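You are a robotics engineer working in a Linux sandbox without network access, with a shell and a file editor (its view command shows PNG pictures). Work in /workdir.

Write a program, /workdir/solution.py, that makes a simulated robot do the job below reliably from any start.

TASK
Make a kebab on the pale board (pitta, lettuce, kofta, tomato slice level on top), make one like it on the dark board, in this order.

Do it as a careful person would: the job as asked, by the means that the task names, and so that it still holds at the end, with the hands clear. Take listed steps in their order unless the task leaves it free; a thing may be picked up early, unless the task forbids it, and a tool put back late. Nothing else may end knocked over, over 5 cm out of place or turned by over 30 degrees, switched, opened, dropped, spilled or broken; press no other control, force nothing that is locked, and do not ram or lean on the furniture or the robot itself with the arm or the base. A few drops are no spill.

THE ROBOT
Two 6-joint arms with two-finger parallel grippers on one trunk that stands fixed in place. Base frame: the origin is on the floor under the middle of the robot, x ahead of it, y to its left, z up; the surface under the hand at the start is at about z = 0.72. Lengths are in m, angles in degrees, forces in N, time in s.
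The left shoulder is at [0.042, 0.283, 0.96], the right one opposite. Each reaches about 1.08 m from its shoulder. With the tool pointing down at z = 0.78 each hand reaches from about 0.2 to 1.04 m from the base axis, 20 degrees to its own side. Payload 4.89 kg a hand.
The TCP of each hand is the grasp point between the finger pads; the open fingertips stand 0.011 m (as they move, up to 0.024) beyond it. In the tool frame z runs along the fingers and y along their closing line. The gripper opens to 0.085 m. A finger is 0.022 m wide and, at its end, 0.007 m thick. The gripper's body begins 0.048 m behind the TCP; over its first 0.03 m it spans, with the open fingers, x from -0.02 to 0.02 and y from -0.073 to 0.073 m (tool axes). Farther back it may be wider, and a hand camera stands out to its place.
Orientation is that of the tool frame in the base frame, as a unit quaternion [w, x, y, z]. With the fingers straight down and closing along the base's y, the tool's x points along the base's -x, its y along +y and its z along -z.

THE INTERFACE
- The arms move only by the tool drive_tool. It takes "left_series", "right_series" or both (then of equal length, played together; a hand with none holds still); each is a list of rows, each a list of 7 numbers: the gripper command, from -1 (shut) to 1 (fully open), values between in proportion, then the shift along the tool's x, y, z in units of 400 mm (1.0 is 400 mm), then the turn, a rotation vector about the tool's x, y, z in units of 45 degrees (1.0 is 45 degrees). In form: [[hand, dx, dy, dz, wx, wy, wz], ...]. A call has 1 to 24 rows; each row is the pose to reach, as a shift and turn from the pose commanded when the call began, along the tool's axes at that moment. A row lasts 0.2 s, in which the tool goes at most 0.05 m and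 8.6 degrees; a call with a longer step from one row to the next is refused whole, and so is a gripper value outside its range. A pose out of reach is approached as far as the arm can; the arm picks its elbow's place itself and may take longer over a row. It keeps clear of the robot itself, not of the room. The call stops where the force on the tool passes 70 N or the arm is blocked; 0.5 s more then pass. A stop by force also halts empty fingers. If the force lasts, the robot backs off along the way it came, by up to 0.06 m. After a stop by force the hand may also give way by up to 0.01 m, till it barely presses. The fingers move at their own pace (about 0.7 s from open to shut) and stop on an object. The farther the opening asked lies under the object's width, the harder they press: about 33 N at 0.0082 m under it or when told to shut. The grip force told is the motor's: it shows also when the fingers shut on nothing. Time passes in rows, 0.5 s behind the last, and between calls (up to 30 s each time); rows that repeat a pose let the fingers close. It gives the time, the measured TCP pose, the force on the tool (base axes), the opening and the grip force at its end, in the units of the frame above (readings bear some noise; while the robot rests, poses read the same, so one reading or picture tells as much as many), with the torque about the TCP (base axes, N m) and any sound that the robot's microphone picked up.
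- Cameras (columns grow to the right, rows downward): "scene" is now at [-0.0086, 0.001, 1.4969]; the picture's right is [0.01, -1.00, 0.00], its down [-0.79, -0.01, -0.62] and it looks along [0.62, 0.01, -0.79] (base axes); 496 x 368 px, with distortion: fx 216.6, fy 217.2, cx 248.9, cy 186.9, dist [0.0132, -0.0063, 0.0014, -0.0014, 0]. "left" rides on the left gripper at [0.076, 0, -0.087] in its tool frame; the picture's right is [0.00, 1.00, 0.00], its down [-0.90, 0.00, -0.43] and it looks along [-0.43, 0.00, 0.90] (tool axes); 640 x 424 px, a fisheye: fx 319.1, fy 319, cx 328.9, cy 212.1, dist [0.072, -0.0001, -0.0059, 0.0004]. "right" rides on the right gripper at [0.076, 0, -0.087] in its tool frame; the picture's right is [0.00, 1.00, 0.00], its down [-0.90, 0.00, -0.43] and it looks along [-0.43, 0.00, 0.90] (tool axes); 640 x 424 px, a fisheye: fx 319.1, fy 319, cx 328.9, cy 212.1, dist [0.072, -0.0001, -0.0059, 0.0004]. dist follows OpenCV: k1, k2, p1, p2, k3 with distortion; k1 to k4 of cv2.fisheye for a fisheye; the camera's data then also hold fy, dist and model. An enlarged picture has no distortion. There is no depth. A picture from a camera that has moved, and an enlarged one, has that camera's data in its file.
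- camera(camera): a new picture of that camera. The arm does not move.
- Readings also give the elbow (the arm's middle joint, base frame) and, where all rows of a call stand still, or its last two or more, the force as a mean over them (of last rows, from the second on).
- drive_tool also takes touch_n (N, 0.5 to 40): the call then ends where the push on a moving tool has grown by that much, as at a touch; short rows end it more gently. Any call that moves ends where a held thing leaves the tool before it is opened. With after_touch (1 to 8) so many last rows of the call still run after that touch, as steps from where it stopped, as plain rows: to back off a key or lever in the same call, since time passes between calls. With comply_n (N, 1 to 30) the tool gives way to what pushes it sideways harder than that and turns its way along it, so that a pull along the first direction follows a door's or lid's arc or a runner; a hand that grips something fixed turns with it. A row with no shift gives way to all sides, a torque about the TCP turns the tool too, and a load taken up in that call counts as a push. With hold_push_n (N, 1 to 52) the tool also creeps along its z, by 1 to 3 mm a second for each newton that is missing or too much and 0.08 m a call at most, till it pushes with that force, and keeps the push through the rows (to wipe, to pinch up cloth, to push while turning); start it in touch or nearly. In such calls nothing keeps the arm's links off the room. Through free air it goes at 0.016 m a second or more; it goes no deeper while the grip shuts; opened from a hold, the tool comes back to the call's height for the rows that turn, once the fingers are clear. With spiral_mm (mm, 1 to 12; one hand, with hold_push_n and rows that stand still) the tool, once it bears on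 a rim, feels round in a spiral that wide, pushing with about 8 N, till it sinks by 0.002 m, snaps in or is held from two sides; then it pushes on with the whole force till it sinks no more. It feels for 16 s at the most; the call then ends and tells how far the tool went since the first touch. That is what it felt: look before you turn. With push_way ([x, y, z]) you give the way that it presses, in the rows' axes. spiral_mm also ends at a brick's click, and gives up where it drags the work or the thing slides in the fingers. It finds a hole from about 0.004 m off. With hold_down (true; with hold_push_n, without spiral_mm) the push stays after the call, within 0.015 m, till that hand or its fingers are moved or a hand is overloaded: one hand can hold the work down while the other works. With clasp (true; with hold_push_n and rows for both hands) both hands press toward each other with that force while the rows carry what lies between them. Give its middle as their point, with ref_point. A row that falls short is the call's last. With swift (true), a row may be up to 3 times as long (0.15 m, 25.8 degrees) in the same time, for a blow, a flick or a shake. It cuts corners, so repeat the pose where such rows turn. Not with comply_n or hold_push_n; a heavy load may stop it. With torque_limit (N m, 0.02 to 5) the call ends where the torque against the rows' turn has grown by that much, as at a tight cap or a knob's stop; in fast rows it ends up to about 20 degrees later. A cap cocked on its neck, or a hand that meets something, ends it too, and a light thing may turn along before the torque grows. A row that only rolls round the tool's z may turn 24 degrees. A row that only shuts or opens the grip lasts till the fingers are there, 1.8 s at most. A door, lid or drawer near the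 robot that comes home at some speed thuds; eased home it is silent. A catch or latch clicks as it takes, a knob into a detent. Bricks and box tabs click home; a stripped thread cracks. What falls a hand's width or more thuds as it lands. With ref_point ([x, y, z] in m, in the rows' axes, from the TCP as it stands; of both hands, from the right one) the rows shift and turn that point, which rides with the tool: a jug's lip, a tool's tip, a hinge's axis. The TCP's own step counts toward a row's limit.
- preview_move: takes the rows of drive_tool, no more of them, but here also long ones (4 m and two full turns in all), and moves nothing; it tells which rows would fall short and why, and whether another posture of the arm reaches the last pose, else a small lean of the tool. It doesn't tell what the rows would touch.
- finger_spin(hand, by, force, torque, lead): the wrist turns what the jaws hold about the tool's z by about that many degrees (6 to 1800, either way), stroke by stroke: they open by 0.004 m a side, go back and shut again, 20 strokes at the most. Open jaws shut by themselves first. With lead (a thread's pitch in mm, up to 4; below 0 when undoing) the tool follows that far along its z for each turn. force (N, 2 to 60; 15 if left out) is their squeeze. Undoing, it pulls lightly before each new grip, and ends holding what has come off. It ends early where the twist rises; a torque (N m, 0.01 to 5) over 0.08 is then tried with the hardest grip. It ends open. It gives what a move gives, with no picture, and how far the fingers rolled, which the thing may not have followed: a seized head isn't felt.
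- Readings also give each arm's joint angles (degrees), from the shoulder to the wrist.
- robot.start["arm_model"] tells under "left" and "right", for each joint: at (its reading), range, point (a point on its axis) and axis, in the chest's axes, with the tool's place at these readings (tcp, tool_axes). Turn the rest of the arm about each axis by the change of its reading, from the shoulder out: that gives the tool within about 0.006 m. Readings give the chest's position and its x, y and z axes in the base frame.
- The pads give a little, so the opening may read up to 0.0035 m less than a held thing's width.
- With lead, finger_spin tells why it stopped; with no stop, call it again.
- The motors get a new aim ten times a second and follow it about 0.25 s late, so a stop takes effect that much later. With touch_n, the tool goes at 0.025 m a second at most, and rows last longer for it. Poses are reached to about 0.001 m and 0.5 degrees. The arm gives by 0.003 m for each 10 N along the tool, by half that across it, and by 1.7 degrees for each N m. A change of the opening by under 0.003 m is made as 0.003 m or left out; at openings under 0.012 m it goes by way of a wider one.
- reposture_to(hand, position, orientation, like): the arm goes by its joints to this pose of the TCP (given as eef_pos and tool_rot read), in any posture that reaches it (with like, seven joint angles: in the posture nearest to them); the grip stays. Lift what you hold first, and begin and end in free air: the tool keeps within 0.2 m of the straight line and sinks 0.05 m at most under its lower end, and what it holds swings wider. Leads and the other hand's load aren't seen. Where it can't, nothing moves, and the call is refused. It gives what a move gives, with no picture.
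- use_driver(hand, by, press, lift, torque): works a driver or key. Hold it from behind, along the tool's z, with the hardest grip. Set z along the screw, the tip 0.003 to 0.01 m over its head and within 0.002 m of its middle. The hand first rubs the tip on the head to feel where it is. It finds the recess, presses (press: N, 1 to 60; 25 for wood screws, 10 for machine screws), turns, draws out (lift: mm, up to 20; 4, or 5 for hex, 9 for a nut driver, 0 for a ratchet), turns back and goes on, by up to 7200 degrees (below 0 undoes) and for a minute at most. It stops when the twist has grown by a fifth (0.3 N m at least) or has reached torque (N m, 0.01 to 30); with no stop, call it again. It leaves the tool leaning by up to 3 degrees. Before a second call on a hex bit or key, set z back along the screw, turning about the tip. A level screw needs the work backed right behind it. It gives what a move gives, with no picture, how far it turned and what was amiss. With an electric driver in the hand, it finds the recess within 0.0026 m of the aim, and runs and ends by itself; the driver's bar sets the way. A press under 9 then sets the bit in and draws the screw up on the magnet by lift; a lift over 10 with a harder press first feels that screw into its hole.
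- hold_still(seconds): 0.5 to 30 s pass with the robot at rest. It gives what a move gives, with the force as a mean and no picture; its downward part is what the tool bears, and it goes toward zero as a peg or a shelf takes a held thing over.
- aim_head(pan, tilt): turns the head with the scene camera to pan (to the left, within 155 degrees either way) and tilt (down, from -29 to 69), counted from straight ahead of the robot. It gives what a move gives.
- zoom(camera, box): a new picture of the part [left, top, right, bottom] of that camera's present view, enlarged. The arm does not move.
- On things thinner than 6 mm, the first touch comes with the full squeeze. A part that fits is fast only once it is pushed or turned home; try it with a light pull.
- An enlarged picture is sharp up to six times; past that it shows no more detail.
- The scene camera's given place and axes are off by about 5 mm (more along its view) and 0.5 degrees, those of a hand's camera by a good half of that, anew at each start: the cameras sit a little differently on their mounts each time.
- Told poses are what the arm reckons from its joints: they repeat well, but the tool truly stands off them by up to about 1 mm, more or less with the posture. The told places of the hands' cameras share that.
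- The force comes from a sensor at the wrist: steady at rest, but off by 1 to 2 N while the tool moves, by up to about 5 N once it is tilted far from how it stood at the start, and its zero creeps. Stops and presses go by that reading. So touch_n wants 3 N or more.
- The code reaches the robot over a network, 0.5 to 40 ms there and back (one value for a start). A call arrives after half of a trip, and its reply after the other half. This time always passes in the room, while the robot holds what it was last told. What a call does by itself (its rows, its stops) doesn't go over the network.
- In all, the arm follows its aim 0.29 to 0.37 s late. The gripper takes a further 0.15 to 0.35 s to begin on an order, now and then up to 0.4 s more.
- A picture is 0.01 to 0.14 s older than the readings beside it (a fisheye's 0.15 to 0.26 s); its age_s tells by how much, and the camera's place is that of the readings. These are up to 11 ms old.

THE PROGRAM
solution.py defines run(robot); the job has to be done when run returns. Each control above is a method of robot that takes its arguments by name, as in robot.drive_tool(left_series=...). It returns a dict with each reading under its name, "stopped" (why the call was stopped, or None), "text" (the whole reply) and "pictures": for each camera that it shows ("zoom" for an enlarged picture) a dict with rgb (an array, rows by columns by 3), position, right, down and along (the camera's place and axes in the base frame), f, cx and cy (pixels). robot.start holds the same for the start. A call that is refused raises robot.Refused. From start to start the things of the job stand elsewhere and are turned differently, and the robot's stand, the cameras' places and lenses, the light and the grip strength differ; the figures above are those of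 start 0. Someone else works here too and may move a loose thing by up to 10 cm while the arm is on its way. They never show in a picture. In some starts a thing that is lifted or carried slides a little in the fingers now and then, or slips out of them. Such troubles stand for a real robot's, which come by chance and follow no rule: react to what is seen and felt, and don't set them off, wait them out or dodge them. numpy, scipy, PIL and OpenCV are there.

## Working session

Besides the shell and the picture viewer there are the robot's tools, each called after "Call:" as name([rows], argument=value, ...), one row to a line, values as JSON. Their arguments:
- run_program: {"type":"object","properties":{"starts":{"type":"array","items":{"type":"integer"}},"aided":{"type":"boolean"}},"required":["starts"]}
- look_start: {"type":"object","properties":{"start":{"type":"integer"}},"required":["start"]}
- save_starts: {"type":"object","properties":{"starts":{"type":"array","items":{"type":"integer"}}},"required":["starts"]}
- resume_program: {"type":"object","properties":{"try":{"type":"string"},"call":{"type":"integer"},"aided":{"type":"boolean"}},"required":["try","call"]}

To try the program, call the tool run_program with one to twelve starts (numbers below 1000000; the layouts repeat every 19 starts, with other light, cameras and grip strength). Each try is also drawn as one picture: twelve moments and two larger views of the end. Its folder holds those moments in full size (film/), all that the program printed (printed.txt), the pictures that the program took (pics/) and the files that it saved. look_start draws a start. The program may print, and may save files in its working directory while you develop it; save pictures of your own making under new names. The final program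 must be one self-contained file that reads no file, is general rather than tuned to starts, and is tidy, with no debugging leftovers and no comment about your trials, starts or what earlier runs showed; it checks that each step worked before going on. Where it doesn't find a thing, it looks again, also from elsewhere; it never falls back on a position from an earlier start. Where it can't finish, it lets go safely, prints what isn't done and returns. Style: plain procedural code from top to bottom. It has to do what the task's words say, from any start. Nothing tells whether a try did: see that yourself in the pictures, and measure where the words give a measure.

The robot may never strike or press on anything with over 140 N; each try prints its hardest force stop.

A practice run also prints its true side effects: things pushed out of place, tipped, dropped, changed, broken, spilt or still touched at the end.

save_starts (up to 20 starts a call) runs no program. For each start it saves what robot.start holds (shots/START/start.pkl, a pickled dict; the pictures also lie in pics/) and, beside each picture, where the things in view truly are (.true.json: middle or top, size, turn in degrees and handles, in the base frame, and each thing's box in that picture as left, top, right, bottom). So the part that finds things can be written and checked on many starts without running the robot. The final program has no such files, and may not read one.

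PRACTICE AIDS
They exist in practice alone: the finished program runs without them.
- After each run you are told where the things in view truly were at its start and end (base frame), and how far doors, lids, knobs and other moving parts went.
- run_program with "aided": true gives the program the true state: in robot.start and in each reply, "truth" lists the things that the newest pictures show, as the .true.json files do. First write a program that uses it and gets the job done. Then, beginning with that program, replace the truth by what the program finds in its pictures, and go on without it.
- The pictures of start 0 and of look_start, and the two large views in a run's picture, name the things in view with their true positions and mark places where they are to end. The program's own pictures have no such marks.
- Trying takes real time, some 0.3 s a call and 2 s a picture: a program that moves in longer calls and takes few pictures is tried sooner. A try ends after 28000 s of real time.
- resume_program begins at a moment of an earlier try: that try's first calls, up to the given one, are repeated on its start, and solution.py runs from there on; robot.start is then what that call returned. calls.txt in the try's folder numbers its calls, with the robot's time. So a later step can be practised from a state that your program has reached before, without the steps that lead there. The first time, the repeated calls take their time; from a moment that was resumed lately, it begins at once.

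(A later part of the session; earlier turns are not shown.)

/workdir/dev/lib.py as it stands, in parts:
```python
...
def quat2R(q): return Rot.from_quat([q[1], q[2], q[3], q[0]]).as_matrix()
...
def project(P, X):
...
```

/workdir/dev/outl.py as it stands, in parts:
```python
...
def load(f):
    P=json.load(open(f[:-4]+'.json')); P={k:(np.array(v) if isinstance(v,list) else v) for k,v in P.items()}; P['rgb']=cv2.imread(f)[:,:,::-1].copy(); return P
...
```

View /tmp/a.png

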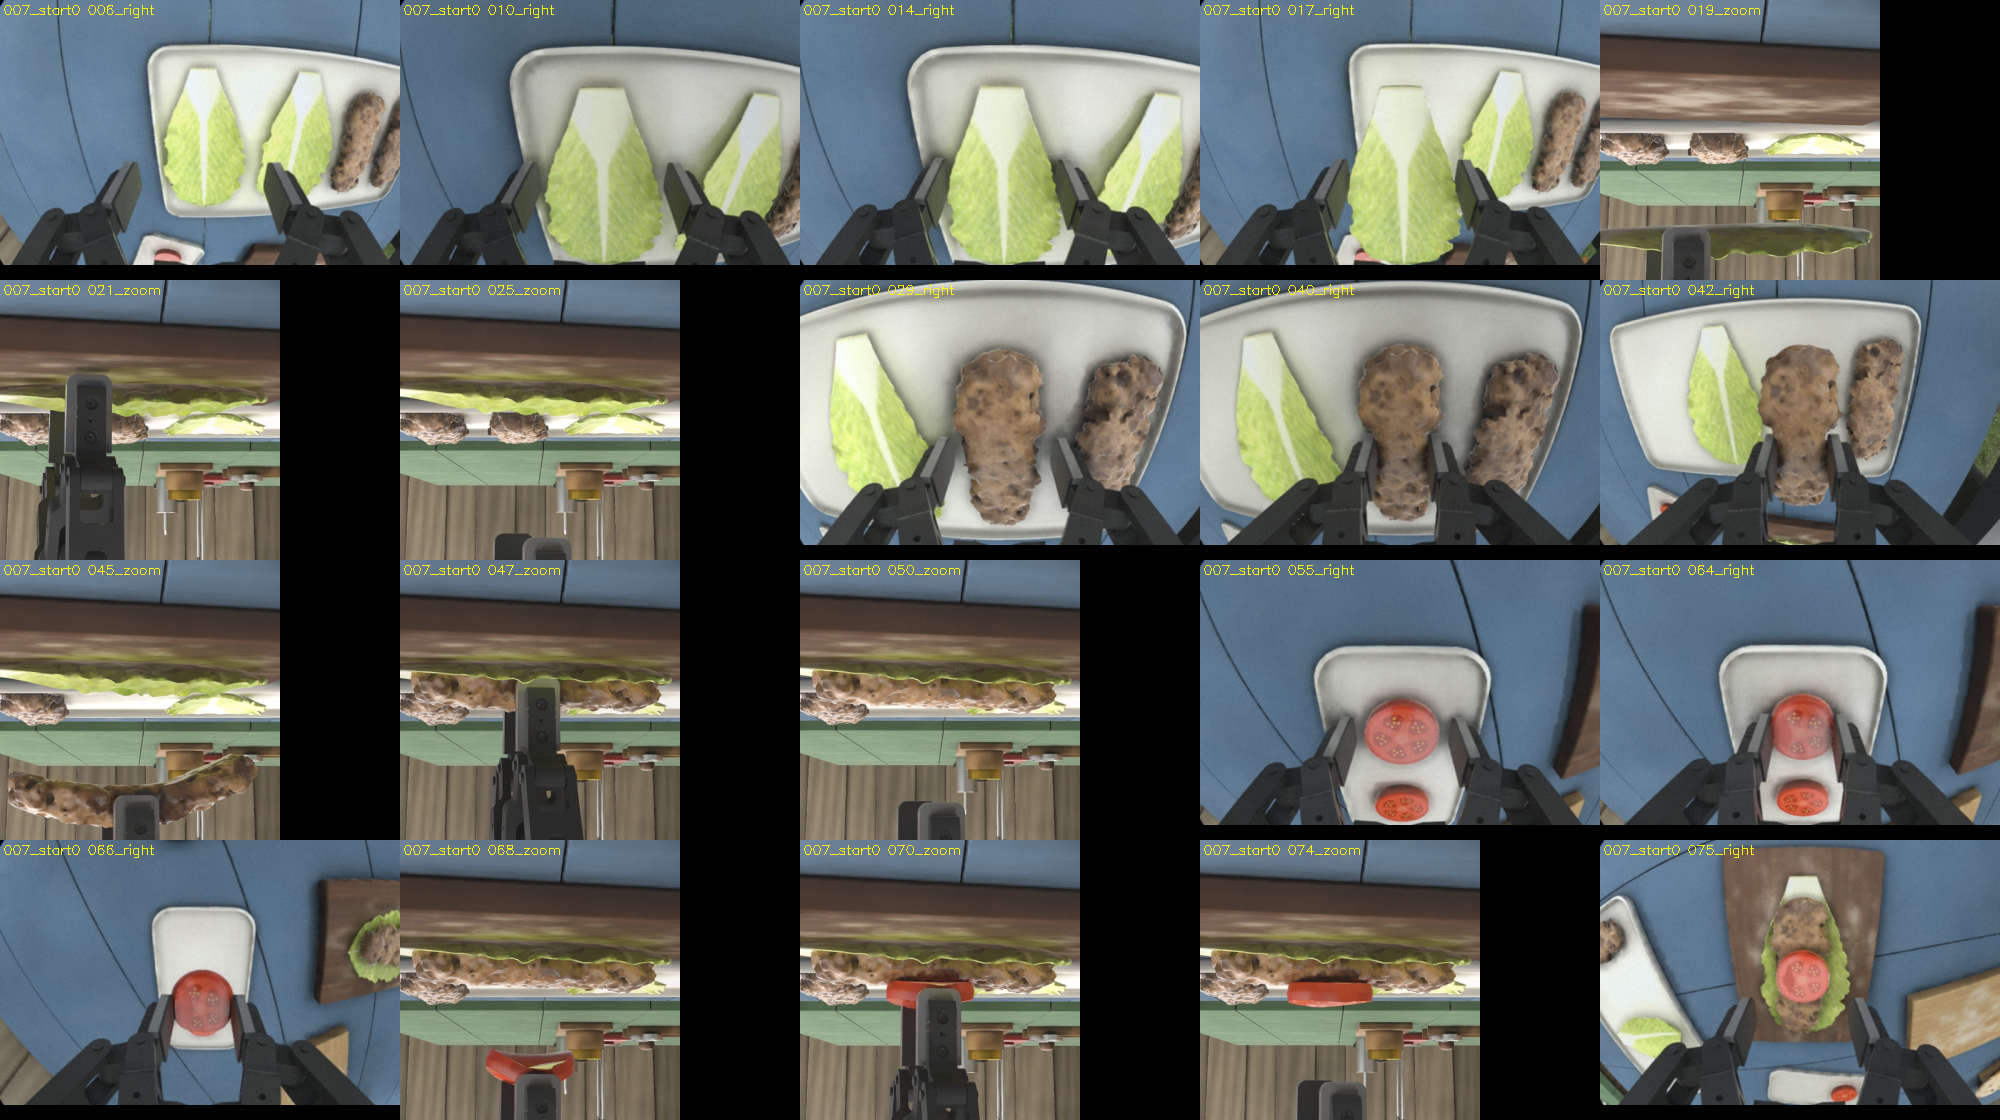

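View /tmp/b.png

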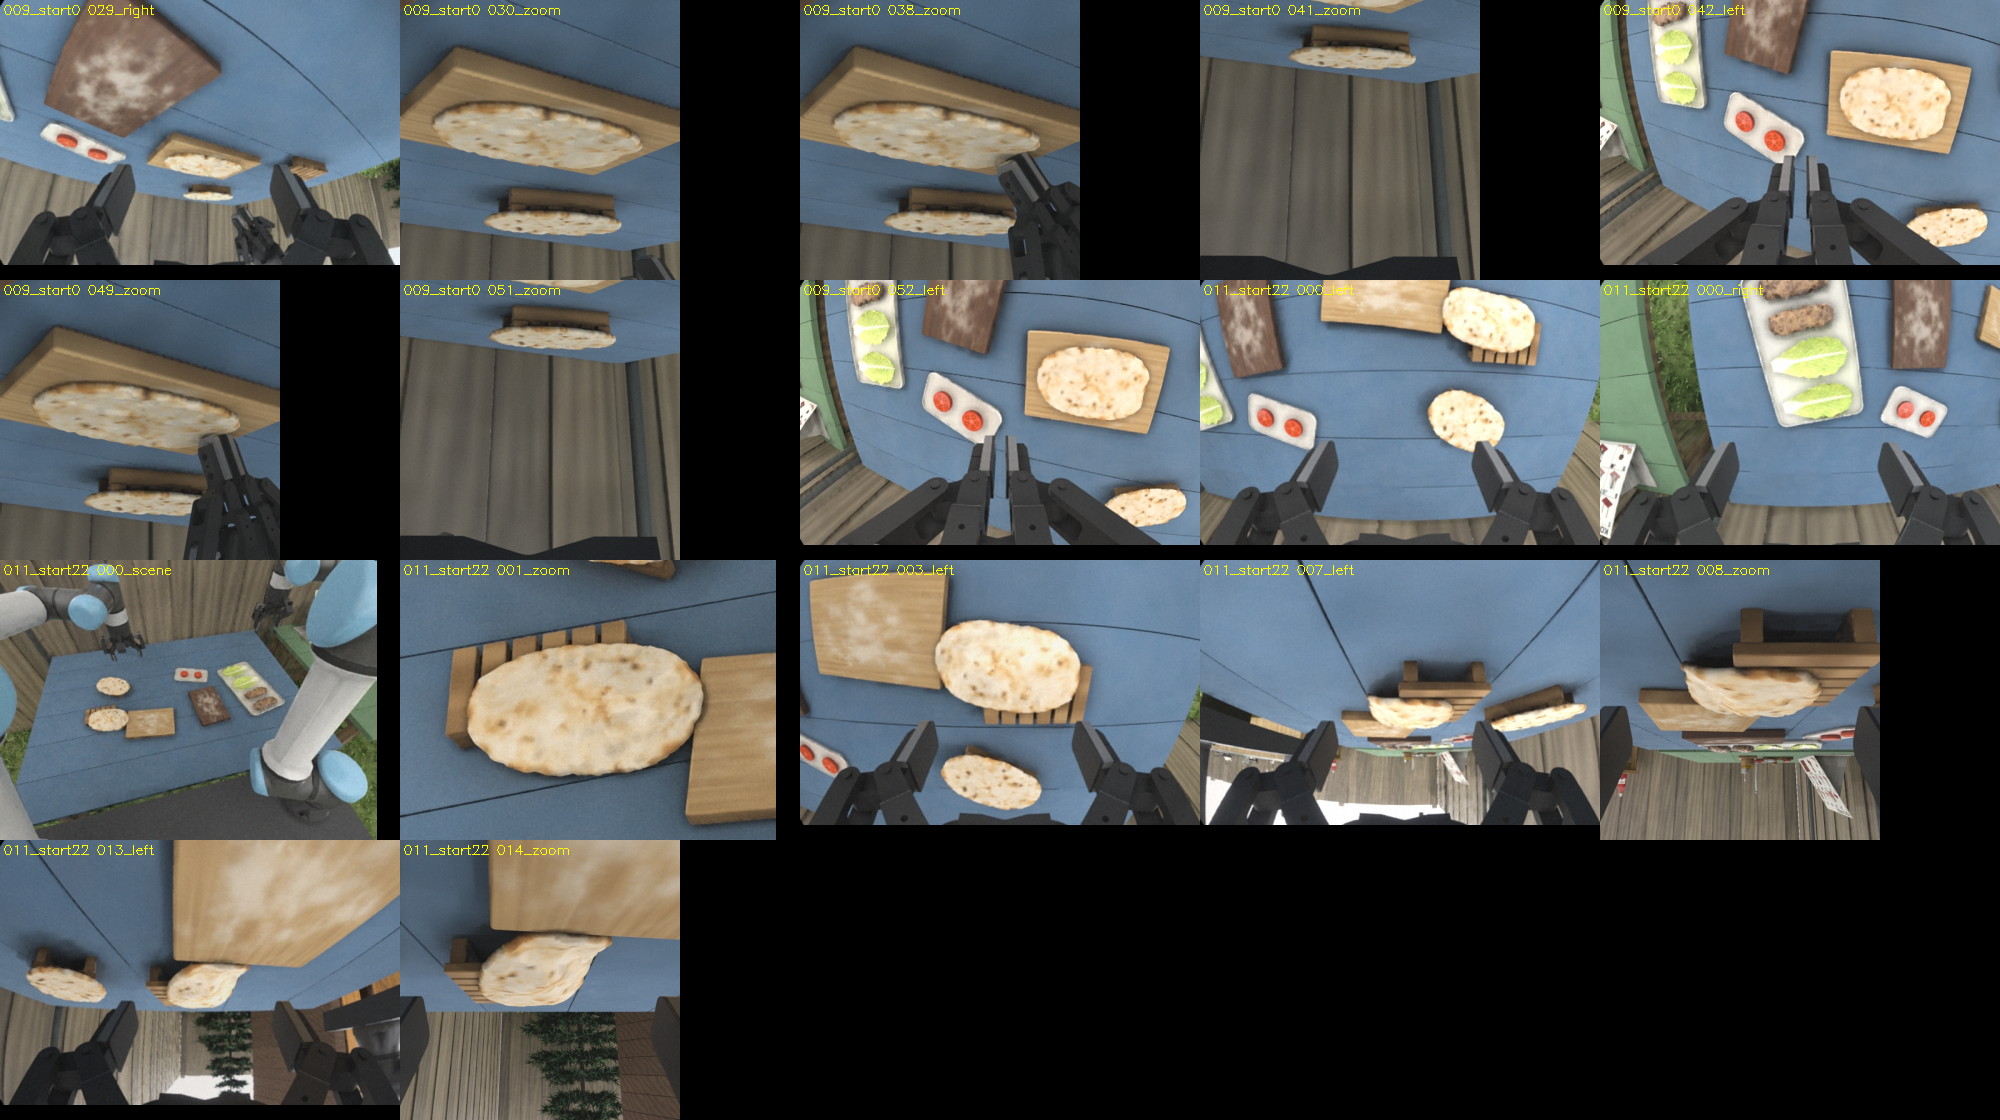

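```bash
cd /workdir; cut -c1-220 runs/008_start0/printed.txt | head -50; echo; cut -c1-260 runs/003_start0/printed.txt | head -20; echo; cat runs/008_start0/calls.txt | cut -c1-200 | head -30
```

```text
 t 4.6 right p [0.3802, 0.0002, 0.8598] cmd [0.38 0.   0.86] F [-1.4, -0.3, -0.7] M [0.08, -0.17, -0.03] w 0.0851 gf 0.0 J [39.0, 19.1, 0.0, 137.7, 191.6, 92.2, 3.1] stop None
in p [0.5151, 0.4779, 0.764] F [0.1, -0.6, 0.6] w 0.034 gf 0.1 
     [0.524, 0.403, 0.751] [[0.537, 0.487, 0.75], [0.48, 0.467, 0.751], [0.505, 0.323, 0.75], [0.57, 0.34, 0.751]] 0.755
half p [0.5137, 0.4867, 0.7701] F [0.5, -1.1, 0.4] w 0.0139 gf 0.0 
     [0.524, 0.403, 0.751] [[0.543, 0.48, 0.751], [0.48, 0.467, 0.751], [0.505, 0.323, 0.75], [0.57, 0.34, 0.751]] 0.758
shut p [0.5136, 0.4888, 0.7681] F [0.5, -1.3, 1.3] w 0.0017 gf 8.6 
     [0.524, 0.404, 0.752] [[0.544, 0.483, 0.755], [0.483, 0.475, 0.762], [0.505, 0.323, 0.75], [0.57, 0.34, 0.751]] 0.764
hang p [0.5223, 0.4179, 0.9602] F [0.7, -1.0, 0.2] w 0.0017 gf 9.0 
     [0.523, 0.4, 0.848] [[0.572, 0.406, 0.843], [0.474, 0.4, 0.809], [0.475, 0.395, 0.813], [0.571, 0.401, 0.819]] 0.951
over p [0.6259, 0.1014, 0.957] F [0.5, -1.3, -0.1] w 0.0013 gf 9.1 
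     [0.627, 0.075, 0.842] [[0.584, 0.087, 0.881], [0.581, 0.074, 0.795], [0.676, 0.062, 0.792], [0.672, 0.078, 0.862]] 0.947
60 p [0.6214, 0.1776, 0.8946] F [0.6, -1.3, 0.2] w 0.0013 gf 8.7 
     [0.623, 0.138, 0.796] [[0.664, 0.161, 0.839], [0.579, 0.16, 0.837], [0.59, 0.095, 0.741], [0.662, 0.097, 0.741]] 0.885
0 p [0.6172, 0.2535, 0.7631] F [0.5, -0.8, 0.7] w 0.0013 gf 8.9 
     [0.622, 0.171, 0.743] [[0.647, 0.246, 0.749], [0.585, 0.243, 0.755], [0.595, 0.091, 0.74], [0.662, 0.1, 0.741]] 0.757
open p [0.6175, 0.2471, 0.7685] F [0.8, -0.7, 0.4] w 0.0201 gf 0.0 
     [0.622, 0.17, 0.742] [[0.647, 0.244, 0.749], [0.573, 0.227, 0.748], [0.595, 0.091, 0.74], [0.662, 0.1, 0.741]] 0.753
clear p [0.6167, 0.2713, 0.8489] F [0.6, -1.2, 0.4] w 0.0201 gf 0.1 
     [0.622, 0.17, 0.741] [[0.647, 0.247, 0.739], [0.574, 0.229, 0.741], [0.595, 0.091, 0.74], [0.662, 0.1, 0.741]] 0.746
press p [0.6188, 0.2358, 0.7626] F [0.3, 0.7, 1.3] w 0.0399 gf 0.3 stopped in row 10 (left hand): the force on the tool changed by as muc
     [0.622, 0.17, 0.741] [[0.647, 0.247, 0.74], [0.582, 0.239, 0.742], [0.595, 0.091, 0.74], [0.662, 0.1, 0.741]] 0.746
pinch p [0.6184, 0.2353, 0.7645] F [0.0, -0.2, 3.3] w 0.0026 gf 2.0 
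     [0.622, 0.175, 0.741] [[0.657, 0.24, 0.744], [0.572, 0.229, 0.744], [0.595, 0.095, 0.74], [0.662, 0.105, 0.741]] 0.747
lift p [0.6188, 0.226, 0.8234] F [-0.5, 0.0, -0.1] w 0.0017 gf 0.9 
     [0.624, 0.171, 0.755] [[0.655, 0.222, 0.804], [0.585, 0.233, 0.756], [0.595, 0.095, 0.74], [0.654, 0.097, 0.74]] 0.809
down p [0.6186, 0.2362, 0.8259] F [0.1, 0.4, 0.0] w 0.0399 gf 0.1 
     [0.624, 0.173, 0.741] [[0.665, 0.234, 0.743], [0.578, 0.23, 0.74], [0.595, 0.095, 0.74], [0.662, 0.105, 0.741]] 0.747
press p [0.624, 0.1728, 0.76] F [0.3, 0.6, 1.0] w 0.0601 gf 0.2 stopped in row 12 (left hand): the force on the tool changed by as muc
     [0.624, 0.173, 0.741] [[0.665, 0.234, 0.743], [0.578, 0.23, 0.74], [0.595, 0.095, 0.74], [0.662, 0.105, 0.741]] 0.747
pinch p [0.6245, 0.173, 0.7651] F [0.5, -0.1, 2.8] w 0.0106 gf 1.2 
     [0.624, 0.174, 0.741] [[0.659, 0.24, 0.744], [0.586, 0.237, 0.741], [0.593, 0.097, 0.74], [0.655, 0.097, 0.74]] 0.746
lift p [0.6241, 0.1731, 0.8435] F [-0.4, 0.3, 0.0] w 0.0129 gf 0.2 
     [0.624, 0.174, 0.741] [[0.659, 0.24, 0.744], [0.586, 0.239, 0.741], [0.593, 0.097, 0.74], [0.662, 0.106, 0.741]] 0.746
down p [0.6235, 0.173, 0.8256] F [0.0, -0.1, -0.1] w 0.07 gf 0.0 
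     [0.626, 0.174, 0.741] [[0.659, 0.24, 0.744], [0.586, 0.239, 0.741], [0.593, 0.097, 0.74], [0.662, 0.105, 0.741]] 0.746

 t 5.0 right p [0.6004, -0.4696, 0.7908] cmd [ 0.6  -0.47  0.79] F [-1.3, 0.3, -0.4] M [-0.01, -0.04, -0.11] w 0.0851 gf 0.0 J [-37.6, 37.1, 0.0, 103.6, 99.7, 49.7, -143.3] stop None
 t 14.5 right p [0.7498, -0.3186, 0.8998] cmd [ 0.75 -0.32  0.9 ] F [0.0, -0.1, 0.2] M [0.01, 0.02, -0.02] w 0.0851 gf 0.1 J [-2.7, 33.2, 0.0, 83.2, 116.4, 90.0, -175.2] stop None
 t 16.6 right p [0.7406, -0.3161, 0.7902] cmd [ 0.74 -0.32  0.79] F [2.0, 0.2, 1.2] M [-0.1, 0.09, 0.06] w 0.0851 gf 0.1 J [-3.5, 72.6, 0.0, 26.8, 49.8, 87.4, -175.4] stop None
 t 21.4 right p [0.6536, -0.31, 0.8502] cmd [ 0.653 -0.321  0.85 ] F [0.1, 0.1, 0.0] M [-0.01, 0.04, 0.0] w 0.0851 gf 0.1 J [-2.3, 26.0, 0.0, 103.6, 129.7, 90.1, -87.0] stop None
 t 24.1 right p [0.6539, -0.3101, 0.7427] cmd [ 0.6539 -0.3101  0.7427] F [0.0, 0.1, 0.3] M [-0.01, 0.03, -0.01] w 0.0851 gf 0.0 J [-2.3, 37.0, 0.0, 106.6, 143.7, 90.1, -87.1] stop stopped in row 1 (right hand): the force on the tool changed by as much as was 
    {'name': 'cos lettuce leaf', 'centre': [0.555, -0.323, 0.732], 'size': [0.157, 0.082, 0.016], 'yaw': -89.0, 'tilt': 0, 'foot_top_z': [0.724, 0.74]}
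    {'name': 'cos lettuce leaf', 'centre': [0.656, -0.322, 0.732], 'size': [0.157, 0.084, 0.015], 'yaw': -89.0, 'tilt': 2, 'foot_top_z': [0.722, 0.742]}
 t 25.0 right p [0.6542, -0.3092, 0.746] cmd [ 0.6539 -0.3101  0.7467] F [-0.1, -0.3, -0.4] M [0.06, 0.01, -0.01] w 0.0851 gf 0.0 J [-2.2, 36.6, 0.0, 106.4, 143.1, 90.1, -87.0] stop None
0.08 t 26.8 right p [0.6541, -0.31, 0.7464] cmd [ 0.6539 -0.3101  0.7467] F [-0.1, 0.3, 0.4] M [-0.02, 0.0, -0.02] w 0.0805 gf 0.8 J [-2.3, 36.5, 0.0, 106.5, 143.1, 90.1, -87.1] stop None
0.076 t 28.4 right p [0.6537, -0.31, 0.7479] cmd [ 0.6539 -0.3101  0.7467] F [-1.8, 0.1, 3.6] M [-0.02, -0.09, -0.01] w 0.0769 gf 4.9 J [-2.3, 36.4, 0.0, 106.6, 143.1, 90.0, -87.1] stop None
0.072 t 29.8 right p [0.6536, -0.3099, 0.749] cmd [ 0.6539 -0.3101  0.7467] F [-3.0, -0.2, 7.7] M [0.09, -0.12, 0.0] w 0.0739 gf 7.2 J [-2.3, 36.2, 0.0, 106.9, 143.5, 89.9, -87.2] stop None
    {'name': 'cos lettuce leaf', 'centre': [0.555, -0.323, 0.732], 'size': [0.157, 0.082, 0.016], 'yaw': -89.0, 'tilt': 0, 'foot_top_z': [0.724, 0.74]}
    {'name': 'cos lettuce leaf', 'centre': [0.658, -0.322, 0.732], 'size': [0.157, 0.084, 0.015], 'yaw': -88.0, 'tilt': 5, 'foot_top_z': [0.72, 0.744]}
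 t 30.8 right p [0.6522, -0.3201, 0.8173] cmd [ 0.6522 -0.3201  0.8173] F [0.1, -0.3, -0.6] M [0.03, 0.03, 0.0] w 0.0719 gf 0.1 J [-3.3, 28.6, 0.0, 105.7, 134.6, 90.0, -88.2] stop stopped in row 2 (right hand): the held thing left the tool; the commanded pose 
[{'name': 'cos lettuce leaf', 'centre': [0.555, -0.323, 0.732], 'size': [0.157, 0.082, 0.016], 'yaw': -89.0, 'tilt': 0, 'foot_top_z': [0.724, 0.74]}, {'name': 'cos lettuce leaf', 'centre': [0.658, -0.323, 0.732], 'size': [0.157, 0.084, 0.015], 'yaw': -89.0, 't

1 2.8 s drive_tool
2 4.6 s drive_tool
3 4.6 s camera
4 6.8 s drive_tool
5 8.4 s drive_tool
6 9.4 s drive_tool
7 9.4 s zoom
8 10.8 s drive_tool
9 10.9 s zoom
10 12.3 s drive_tool
11 12.3 s zoom
12 15.3 s drive_tool
13 15.3 s zoom
14 18.4 s drive_tool
15 18.4 s zoom
16 20.4 s drive_tool
17 20.4 s zoom
18 22.8 s drive_tool
19 22.8 s zoom
20 24.2 s drive_tool
21 24.2 s zoom
22 25.4 s drive_tool
23 26.4 s drive_tool
24 26.5 s zoom
25 28.1 s drive_tool
26 30.6 s drive_tool
27 30.6 s zoom
28 32.8 s drive_tool
29 32.9 s zoom
30 34.3 s drive_tool
```

```bash
cd /workdir; python dev/colours.py; grep -h "pitta" -c runs/*/printed.txt; cut -c1-200 runs/007_start0/printed.txt | grep -v "^    " | head -50
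```

```text
ref_scene [60. 78. 94.] [108. 135. 164.] r/g [0.71 0.8  0.96] b/g [1.09 1.2  1.27]
table                  117 rg[-0.01  0.    0.01] bg[-0.01 -0.    0.01] L[-0.01  0.    0.01] | px [-0.02  0.05] [-0.04  0.01] [-0.28  0.1 ]
warm pitta             122 rg[0.21 0.31 0.33] bg[-0.37 -0.35 -0.27] L[0.5  0.58 0.63] | px [0.21 0.36] [-0.44 -0.25] [0.46 0.65]
cos lettuce leaf       157 rg[0.14 0.16 0.23] bg[-0.78 -0.73 -0.53] L[0.47 0.6  0.66] | px [0.13 0.22] [-0.79 -0.55] [0.5  0.66]
lamb kofta             156 rg[0.41 0.43 0.45] bg[-0.46 -0.41 -0.37] L[-0.01  0.1   0.19] | px [0.4  0.45] [-0.46 -0.36] [-0.09  0.22]
tomato slice           133 rg[0.65 0.99 1.07] bg[-0.63 -0.54 -0.28] L[-0.36 -0.25  0.16] | px [0.65 1.09] [-0.69 -0.29] [-0.38  0.14]
pale board             91 rg[0.36 0.37 0.38] bg[-0.45 -0.43 -0.41] L[0.29 0.33 0.38] | px [0.31 0.41] [-0.51 -0.33] [0.23 0.47]
dark board             111 rg[0.38 0.4  0.42] bg[-0.33 -0.32 -0.31] L[-0.16 -0.08  0.01] | px [0.31 0.46] [-0.36 -0.27] [-0.34  0.3 ]
white fillings tray    73 rg[0.2  0.23 0.25] bg[-0.26 -0.24 -0.2 ] L[0.33 0.49 0.56] | px [0.2  0.25] [-0.27 -0.2 ] [0.28 0.59]
white tomato dish      46 rg[0.21 0.25 0.5 ] bg[-0.29 -0.23 -0.18] L[0.17 0.46 0.56] | px [0.21 0.65] [-0.34 -0.18] [0.05 0.57]
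ref_right [ 84. 102. 114.] [129. 158. 190.] r/g [0.73 0.81 0.91] b/g [1.04 1.19 1.27]
ref_left [ 89. 107. 126.] [128.  161.  193.5] r/g [0.78 0.8  0.88] b/g [1.14 1.19 1.24]
1
0
18
0
0
0
0
0
0
touch p [0.6538, -0.3494, 0.7447] F [0.2, 0.0, 0.3] w 0.0785 gf 0.3 stopped in row 6 (right hand): the force on the tool changed by as muc
0.013646363613358695
0.074 p [0.6533, -0.3488, 0.7408] F [0.0, 0.5, 1.4] w 0.0742 gf 0.5 
0.07 p [0.6531, -0.3486, 0.7419] F [-0.1, 0.2, 0.6] w 0.0709 gf 1.1 
0.066 p [0.6531, -0.3486, 0.7429] F [-0.2, 0.1, 0.0] w 0.0683 gf 6.3 
lift p [0.6535, -0.3485, 0.8198] F [-0.4, -0.1, -0.6] w 0.0683 gf 6.1 
down p [0.4574, -0.0488, 0.7584] F [-0.5, 0.1, 0.2] w 0.0683 gf 6.2 
kofta p [0.4723, -0.3312, 0.7475] F [0.1, -0.3, 0.6] w 0.0627 gf 0.0 
0.052 p [0.4727, -0.3311, 0.7495] F [-0.3, -0.4, 0.3] w 0.0528 gf 0.0 
0.048 p [0.4727, -0.3311, 0.7495] F [-0.3, -0.5, 0.2] w 0.0488 gf 0.1 
0.045 p [0.4724, -0.3313, 0.7503] F [-0.3, -0.1, 0.3] w 0.0449 gf 0.1 
0.042 p [0.4724, -0.3314, 0.7504] F [-0.3, -0.3, 0.5] w 0.0416 gf 0.1 
0.039 p [0.4724, -0.3314, 0.7505] F [-0.3, -0.3, 0.6] w 0.0393 gf 1.1 
0.036 p [0.4725, -0.3314, 0.7515] F [-0.1, -0.6, 0.1] w 0.037 gf 2.2 
0.033 p [0.4725, -0.3314, 0.7516] F [-0.4, -0.5, 0.5] w 0.0337 gf 3.6 
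0.03 p [0.4725, -0.3314, 0.7518] F [-0.2, -0.4, 0.9] w 0.0314 gf 5.1 
lift p [0.473, -0.3315, 0.8298] F [0.1, -0.8, -0.9] w 0.0314 gf 4.1 
down p [0.485, -0.0547, 0.7714] F [-0.6, -0.5, 0.1] w 0.0314 gf 4.4 
touch p [0.709, -0.1085, 0.7428] F [-0.3, -0.3, 1.5] w 0.0601 gf 0.1 stopped in row 7 (right hand): the force on the tool changed by as muc
0.018785999630166264
0.052 p [0.7091, -0.1095, 0.7458] F [-0.2, 0.1, 0.1] w 0.0521 gf 0.0 
0.048 p [0.709, -0.1094, 0.7467] F [-0.3, -0.1, -0.1] w 0.0479 gf 0.0 
0.045 p [0.7089, -0.1093, 0.7475] F [-0.2, -0.4, -0.3] w 0.0452 gf 0.1 
0.042 p [0.7089, -0.1093, 0.7475] F [-0.2, -0.3, -0.3] w 0.0429 gf 0.6 
0.039 p [0.7089, -0.1093, 0.7477] F [-0.3, -0.4, 0.3] w 0.0399 gf 3.8 
0.036 p [0.7091, -0.1092, 0.749] F [-0.1, -0.2, 0.0] w 0.038 gf 6.4 
lift p [0.7087, -0.1096, 0.8294] F [0.2, -0.4, -0.7] w 0.0373 gf 4.5 
down p [0.4846, -0.0546, 0.7878] F [0.0, -0.1, 2.0] w 0.0376 gf 5.3 
```

```bash
cd /workdir; cat > /tmp/f2.py <<'E'
exec(open('/workdir/dev/lib.py').read())
ims=[]
for i,h in ((0,'left'),(0,'right'),(7,'left'),(12,'right')):
    s=pickle.load(open(f'/workdir/shots/{i}/start.pkl','rb'))
    P=s['pictures'][h]; p=np.array(s[h+'_eef_pos']); R=quat2R(s[h+'_tool_rot'])
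    for x0 in (130,410):
        im=np.clip(cv2.resize(P['rgb'][245:365,x0:x0+120,::-1],None,fx=4,fy=4,interpolation=cv2.INTER_CUBIC)*1.6,0,255).astype(np.uint8)
        for sg in (-1,1):
            for x in (-.011,.011):
                for y in (.0425,.0495):
                    for z in (.011,-.0265):
                        u,v=project(P,p+R@[x,sg*y,z])[0]
                        cv2.circle(im,(int((u-x0+.5)*4),int((v-245+.5)*4)),2,(0,0,255),-1)
        ims.append(im)
cv2.imwrite('/tmp/a.png',np.vstack([np.hstack(ims[i:i+4]) for i in range(0,8,4)]))
E
python /tmp/f2.py; python - <<'E'
import pickle
s=pickle.load(open('/workdir/shots/3/start.pkl','rb'))
print([k for k in s]); print({k:v for k,v in s['pictures']['left'].items() if k!='rgb'})
import glob
for i in range(19):
    s=pickle.load(open(f'/workdir/shots/{i}/start.pkl','rb'))
    print(i,s['left_eef_pos'],s['left_tool_rot'],s['right_eef_pos'],s['right_tool_rot'],s['head pan, tilt'])
E
```

```text
['stopped', 'text', 't', 'left_eef_pos', 'left_tool_rot', 'left_force', 'left_moment', 'left_width', 'left_grip_force', 'left_joint angles', 'left_elbow', 'right_eef_pos', 'right_tool_rot', 'right_force', 'right_moment', 'right_width', 'right_grip_force', 'right_joint angles', 'right_elbow', 'chest position', 'chest axes', 'head pan, tilt', 'pictures', 'arm_model']
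{'position': array([ 0.4838, -0.0035,  1.0888]), 'right': array([-0.e+00,  1.e+00,  4.e-04]), 'down': array([ 9.034e-01, -1.000e-04,  4.287e-01]), 'along': array([ 4.287e-01,  4.000e-04, -9.034e-01]), 'f': 319.1, 'cx': 328.9, 'cy': 212.1, 'fy': 319.0, 'dist': array([ 0.072 , -0.0001, -0.0059,  0.0004]), 'model': 'fisheye', 'age_s': 0.179}
0 [0.6443, 0.2092, 0.9874] [0.0, 0.0, 1.0, 0.0] [0.6114, -0.3766, 1.0272] [0.0, 0.0, 1.0, -0.001] [0.7, 51.9]
1 [0.5952, 0.2623, 1.015] [-0.001, 0.001, 1.0, 0.0] [0.654, -0.2107, 1.013] [0.0, 0.0, 1.0, 0.0] [3.4, 53.7]
2 [0.5692, 0.2789, 1.0155] [0.0, 0.0, 1.0, 0.0] [0.5303, -0.1812, 0.9757] [0.0, 0.0, 1.0, -0.001] [9.6, 50.8]
3 [0.5603, -0.0039, 1.0024] [0.0, 0.0, 1.0, 0.0] [0.4229, -0.4399, 1.0277] [0.0, 0.001, 1.0, 0.0] [-12.8, 51.9]
4 [0.6067, 0.2737, 0.9845] [0.0, 0.0, 1.0, 0.0] [0.6704, -0.1918, 1.0303] [0.001, -0.002, 1.0, 0.0] [9.2, 51.4]
5 [0.6227, 0.2759, 0.9991] [0.0, 0.0, 1.0, 0.0] [0.6912, -0.3322, 1.0279] [0.0, 0.0, 1.0, 0.0] [1.4, 48.0]
6 [0.5696, 0.1667, 1.0535] [0.0, 0.0, 1.0, 0.0] [0.5571, -0.301, 0.9702] [0.0, 0.0, 1.0, 0.0] [4.9, 50.4]
7 [0.5185, 0.301, 1.0635] [0.0, 0.0, 1.0, 0.0] [0.594, -0.1986, 1.065] [0.0, 0.0, 1.0, 0.0] [10.5, 51.8]
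8 [0.5471, 0.1217, 1.0485] [0.0, 0.0, 1.0, 0.0] [0.628, -0.3352, 1.034] [0.0, 0.001, 1.0, 0.001] [-1.8, 53.0]
9 [0.6639, 0.0942, 0.9786] [0.001, 0.0, 1.0, 0.0] [0.5465, -0.5597, 1.0136] [0.0, 0.0, 1.0, 0.0] [-10.4, 56.1]
10 [0.6943, 0.3012, 0.9662] [0.0, 0.0, 1.0, 0.0] [0.5272, -0.1908, 1.0235] [0.0, 0.0, 1.0, 0.0] [1.9, 49.3]
11 [0.5874, 0.1872, 1.0149] [0.0, 0.0, 1.0, 0.002] [0.5202, -0.2086, 1.0676] [0.001, 0.0, 1.0, 0.001] [3.3, 56.1]
12 [0.5958, 0.1157, 1.0406] [0.0, 0.0, 1.0, 0.0] [0.4892, -0.3374, 0.9813] [0.0, 0.0, 1.0, 0.0] [-6.7, 50.2]
13 [0.5235, 0.2, 1.0052] [-0.001, 0.001, 1.0, 0.0] [0.643, -0.3709, 1.0674] [0.001, 0.0, 1.0, -0.001] [5.3, 52.8]
14 [0.5915, 0.287, 0.9869] [0.0, 0.0, 1.0, 0.0] [0.6392, -0.2797, 1.0311] [0.0, 0.0, 1.0, 0.0] [1.5, 50.7]
15 [0.6876, 0.2253, 1.0146] [0.0, 0.001, 1.0, 0.0] [0.546, -0.4001, 1.0398] [0.0, 0.0, 1.0, 0.0] [-3.0, 49.5]
16 [0.5521, 0.283, 0.9987] [-0.001, -0.001, 1.0, 0.0] [0.6915, -0.2708, 1.0355] [0.0, 0.0, 1.0, 0.0] [4.3, 48.8]
17 [0.5849, 0.1629, 1.0216] [0.0, 0.0, 1.0, 0.0] [0.5914, -0.4396, 1.0031] [0.0, 0.0, 1.0, 0.0] [-3.9, 49.3]
18 [0.6409, 0.0874, 0.9719] [0.0, 0.0, 1.0, 0.0] [0.6169, -0.3994, 0.9984] [0.0, 0.0, 1.0, 0.0] [-6.7, 52.5]
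```

View /tmp/a.png

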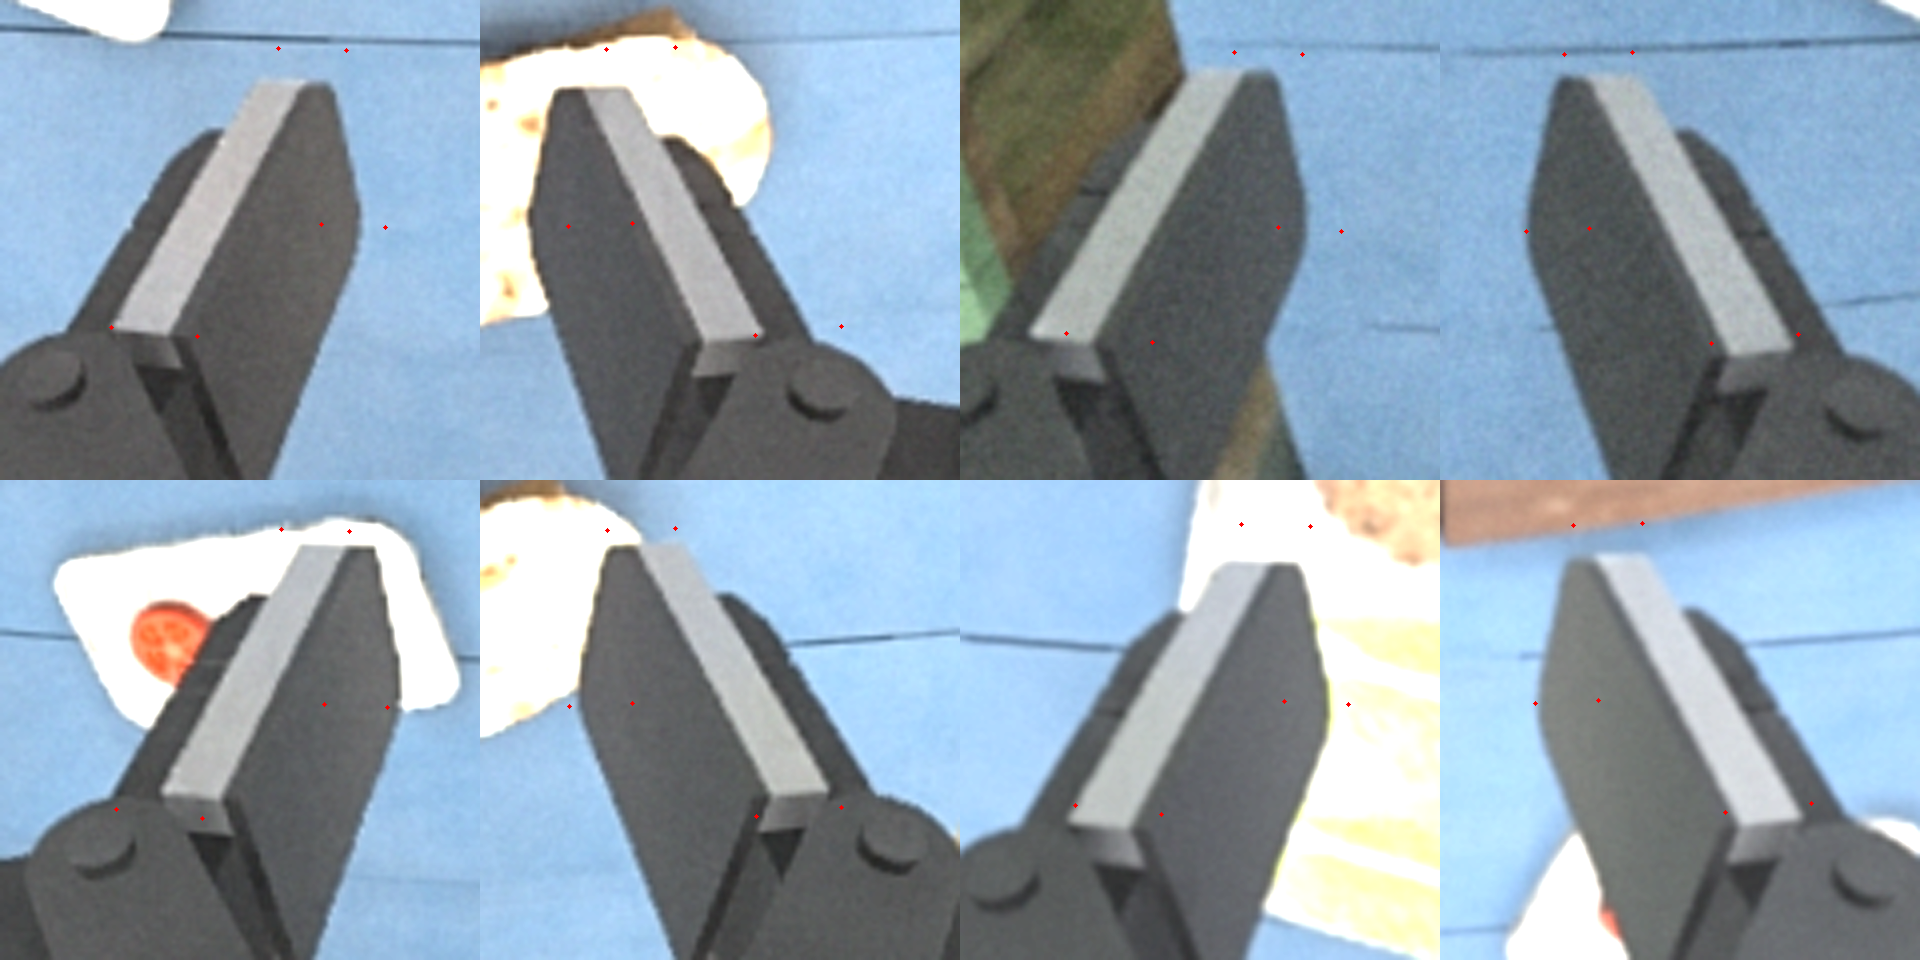

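```bash
mkdir -p /workdir/dev && cd /workdir/dev && cat > cal.py <<'E'
exec(open('/workdir/dev/lib.py').read())
import time
from scipy.ndimage import map_coordinates
def calib(P,p,R,yin=0.0445,yout=0.0495,zb=-0.0265):
    grey=cv2.GaussianBlur(P['rgb'].mean(2),(0,0),1.0)
    marks=[]
    for s in (-1,1):
        for z in np.linspace(-0.024,0.0,9):
            marks+=[(.011,s*(yin+.0007),z,1),(.011,s*(yin-.0007),z,-1),(.011,s*(yout-.0007),z,1),(.011,s*(yout+.0007),z,-1)]
        for y in np.linspace(yin+.001,yout-.001,6):
            marks+=[(.011,s*y,zb+.0008,1),(.011,s*y,zb-.0008,-1)]
    marks=np.array(marks); best=np.zeros(3)
    for span,n in ((0.008,21),(0.001,11)):
        a=np.linspace(-span,span,n); tr=best+np.stack(np.meshgrid(a,a,a),-1).reshape(-1,3)
        X=p+(marks[None,:,:3]-tr[:,None])@R.T
        uv=project(P,X.reshape(-1,3))
        sc=map_coordinates(grey,[uv[:,1],uv[:,0]],order=1).reshape(len(tr),-1)@marks[:,3]
        best=tr[sc.argmax()]
    return best,sc.max()/len(marks)*2
if __name__=='__main__':
    O=[];ims=[]
    for i in range(38):
        s=pickle.load(open(f'/workdir/shots/{i}/start.pkl','rb'))
        for h in ('left','right'):
            P=s['pictures'][h]; p=np.array(s[h+'_eef_pos']); R=quat2R(s[h+'_tool_rot'])
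            t=time.time(); o,sc=calib(P,p,R); O.append(np.r_[o*1000,sc])
            if i in (0,7,12,20):
              for x0 in (130,410):
                im=np.clip(cv2.resize(P['rgb'][245:365,x0:x0+120,::-1],None,fx=3,fy=3,interpolation=cv2.INTER_CUBIC)*1.6,0,255).astype(np.uint8)
                for sg in (-1,1):
                    for x,y,z in [(.011,.0445,-.0265),(.011,.0495,-.0265),(.011,.0445,.0075),(.011,.0495,.0075),(.0075,.0425,.011),(-.0075,.0425,.011),(-.011,.0425,.0075),(-.011,.0425,-.01)]:
                        u,v=project(P,p+R@(np.array([x,sg*y,z])-o))[0]
                        cv2.circle(im,(int((u-x0+.5)*3),int((v-245+.5)*3)),2,(0,0,255),-1)
                ims.append(im)
    O=np.array(O); print(O.round(1)[:16],O.mean(0),O.std(0),O.min(0),O.max(0),time.time()-t)
    cv2.imwrite('/tmp/a.png',np.vstack([np.hstack(ims[i:i+4]) for i in range(0,16,4)]))
E
python cal.py
```

```text
[[ 4.4  3.4 -3.8 51. ]
 [-1.4  1.8  2.2 48.9]
 [ 3.8  0.  -0.8 46.2]
 [-1.2  0.6  1.2 42.6]
 [-3.2  1.6  4.8 50.9]
 [ 1.8 -1.2 -6.  48.8]
 [-1.6  1.2  2.4 55.3]
 [ 2.2 -1.6  1.2 53.6]
 [ 1.2  1.8 -8.  49.7]
 [-1.6  3.4 -5.6 56.6]
 [-1.2  0.8 -1.8 56.9]
 [ 1.2  2.   3.6 41. ]
 [-1.  -0.4  1.2 56.3]
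 [-1.  -3.6  4.  53.6]
 [ 2.  -1.4 -3.6 50.9]
 [ 1.8 -5.  -1.6 58.6]] [ 0.24473684  0.13684211 -0.73684211 54.48222034] [2.27471194 1.92167978 3.53898744 5.53429664] [-5.4        -5.         -8.         40.95338141] [ 5.          4.2         7.2        65.16785382] 0.145585298538208
```

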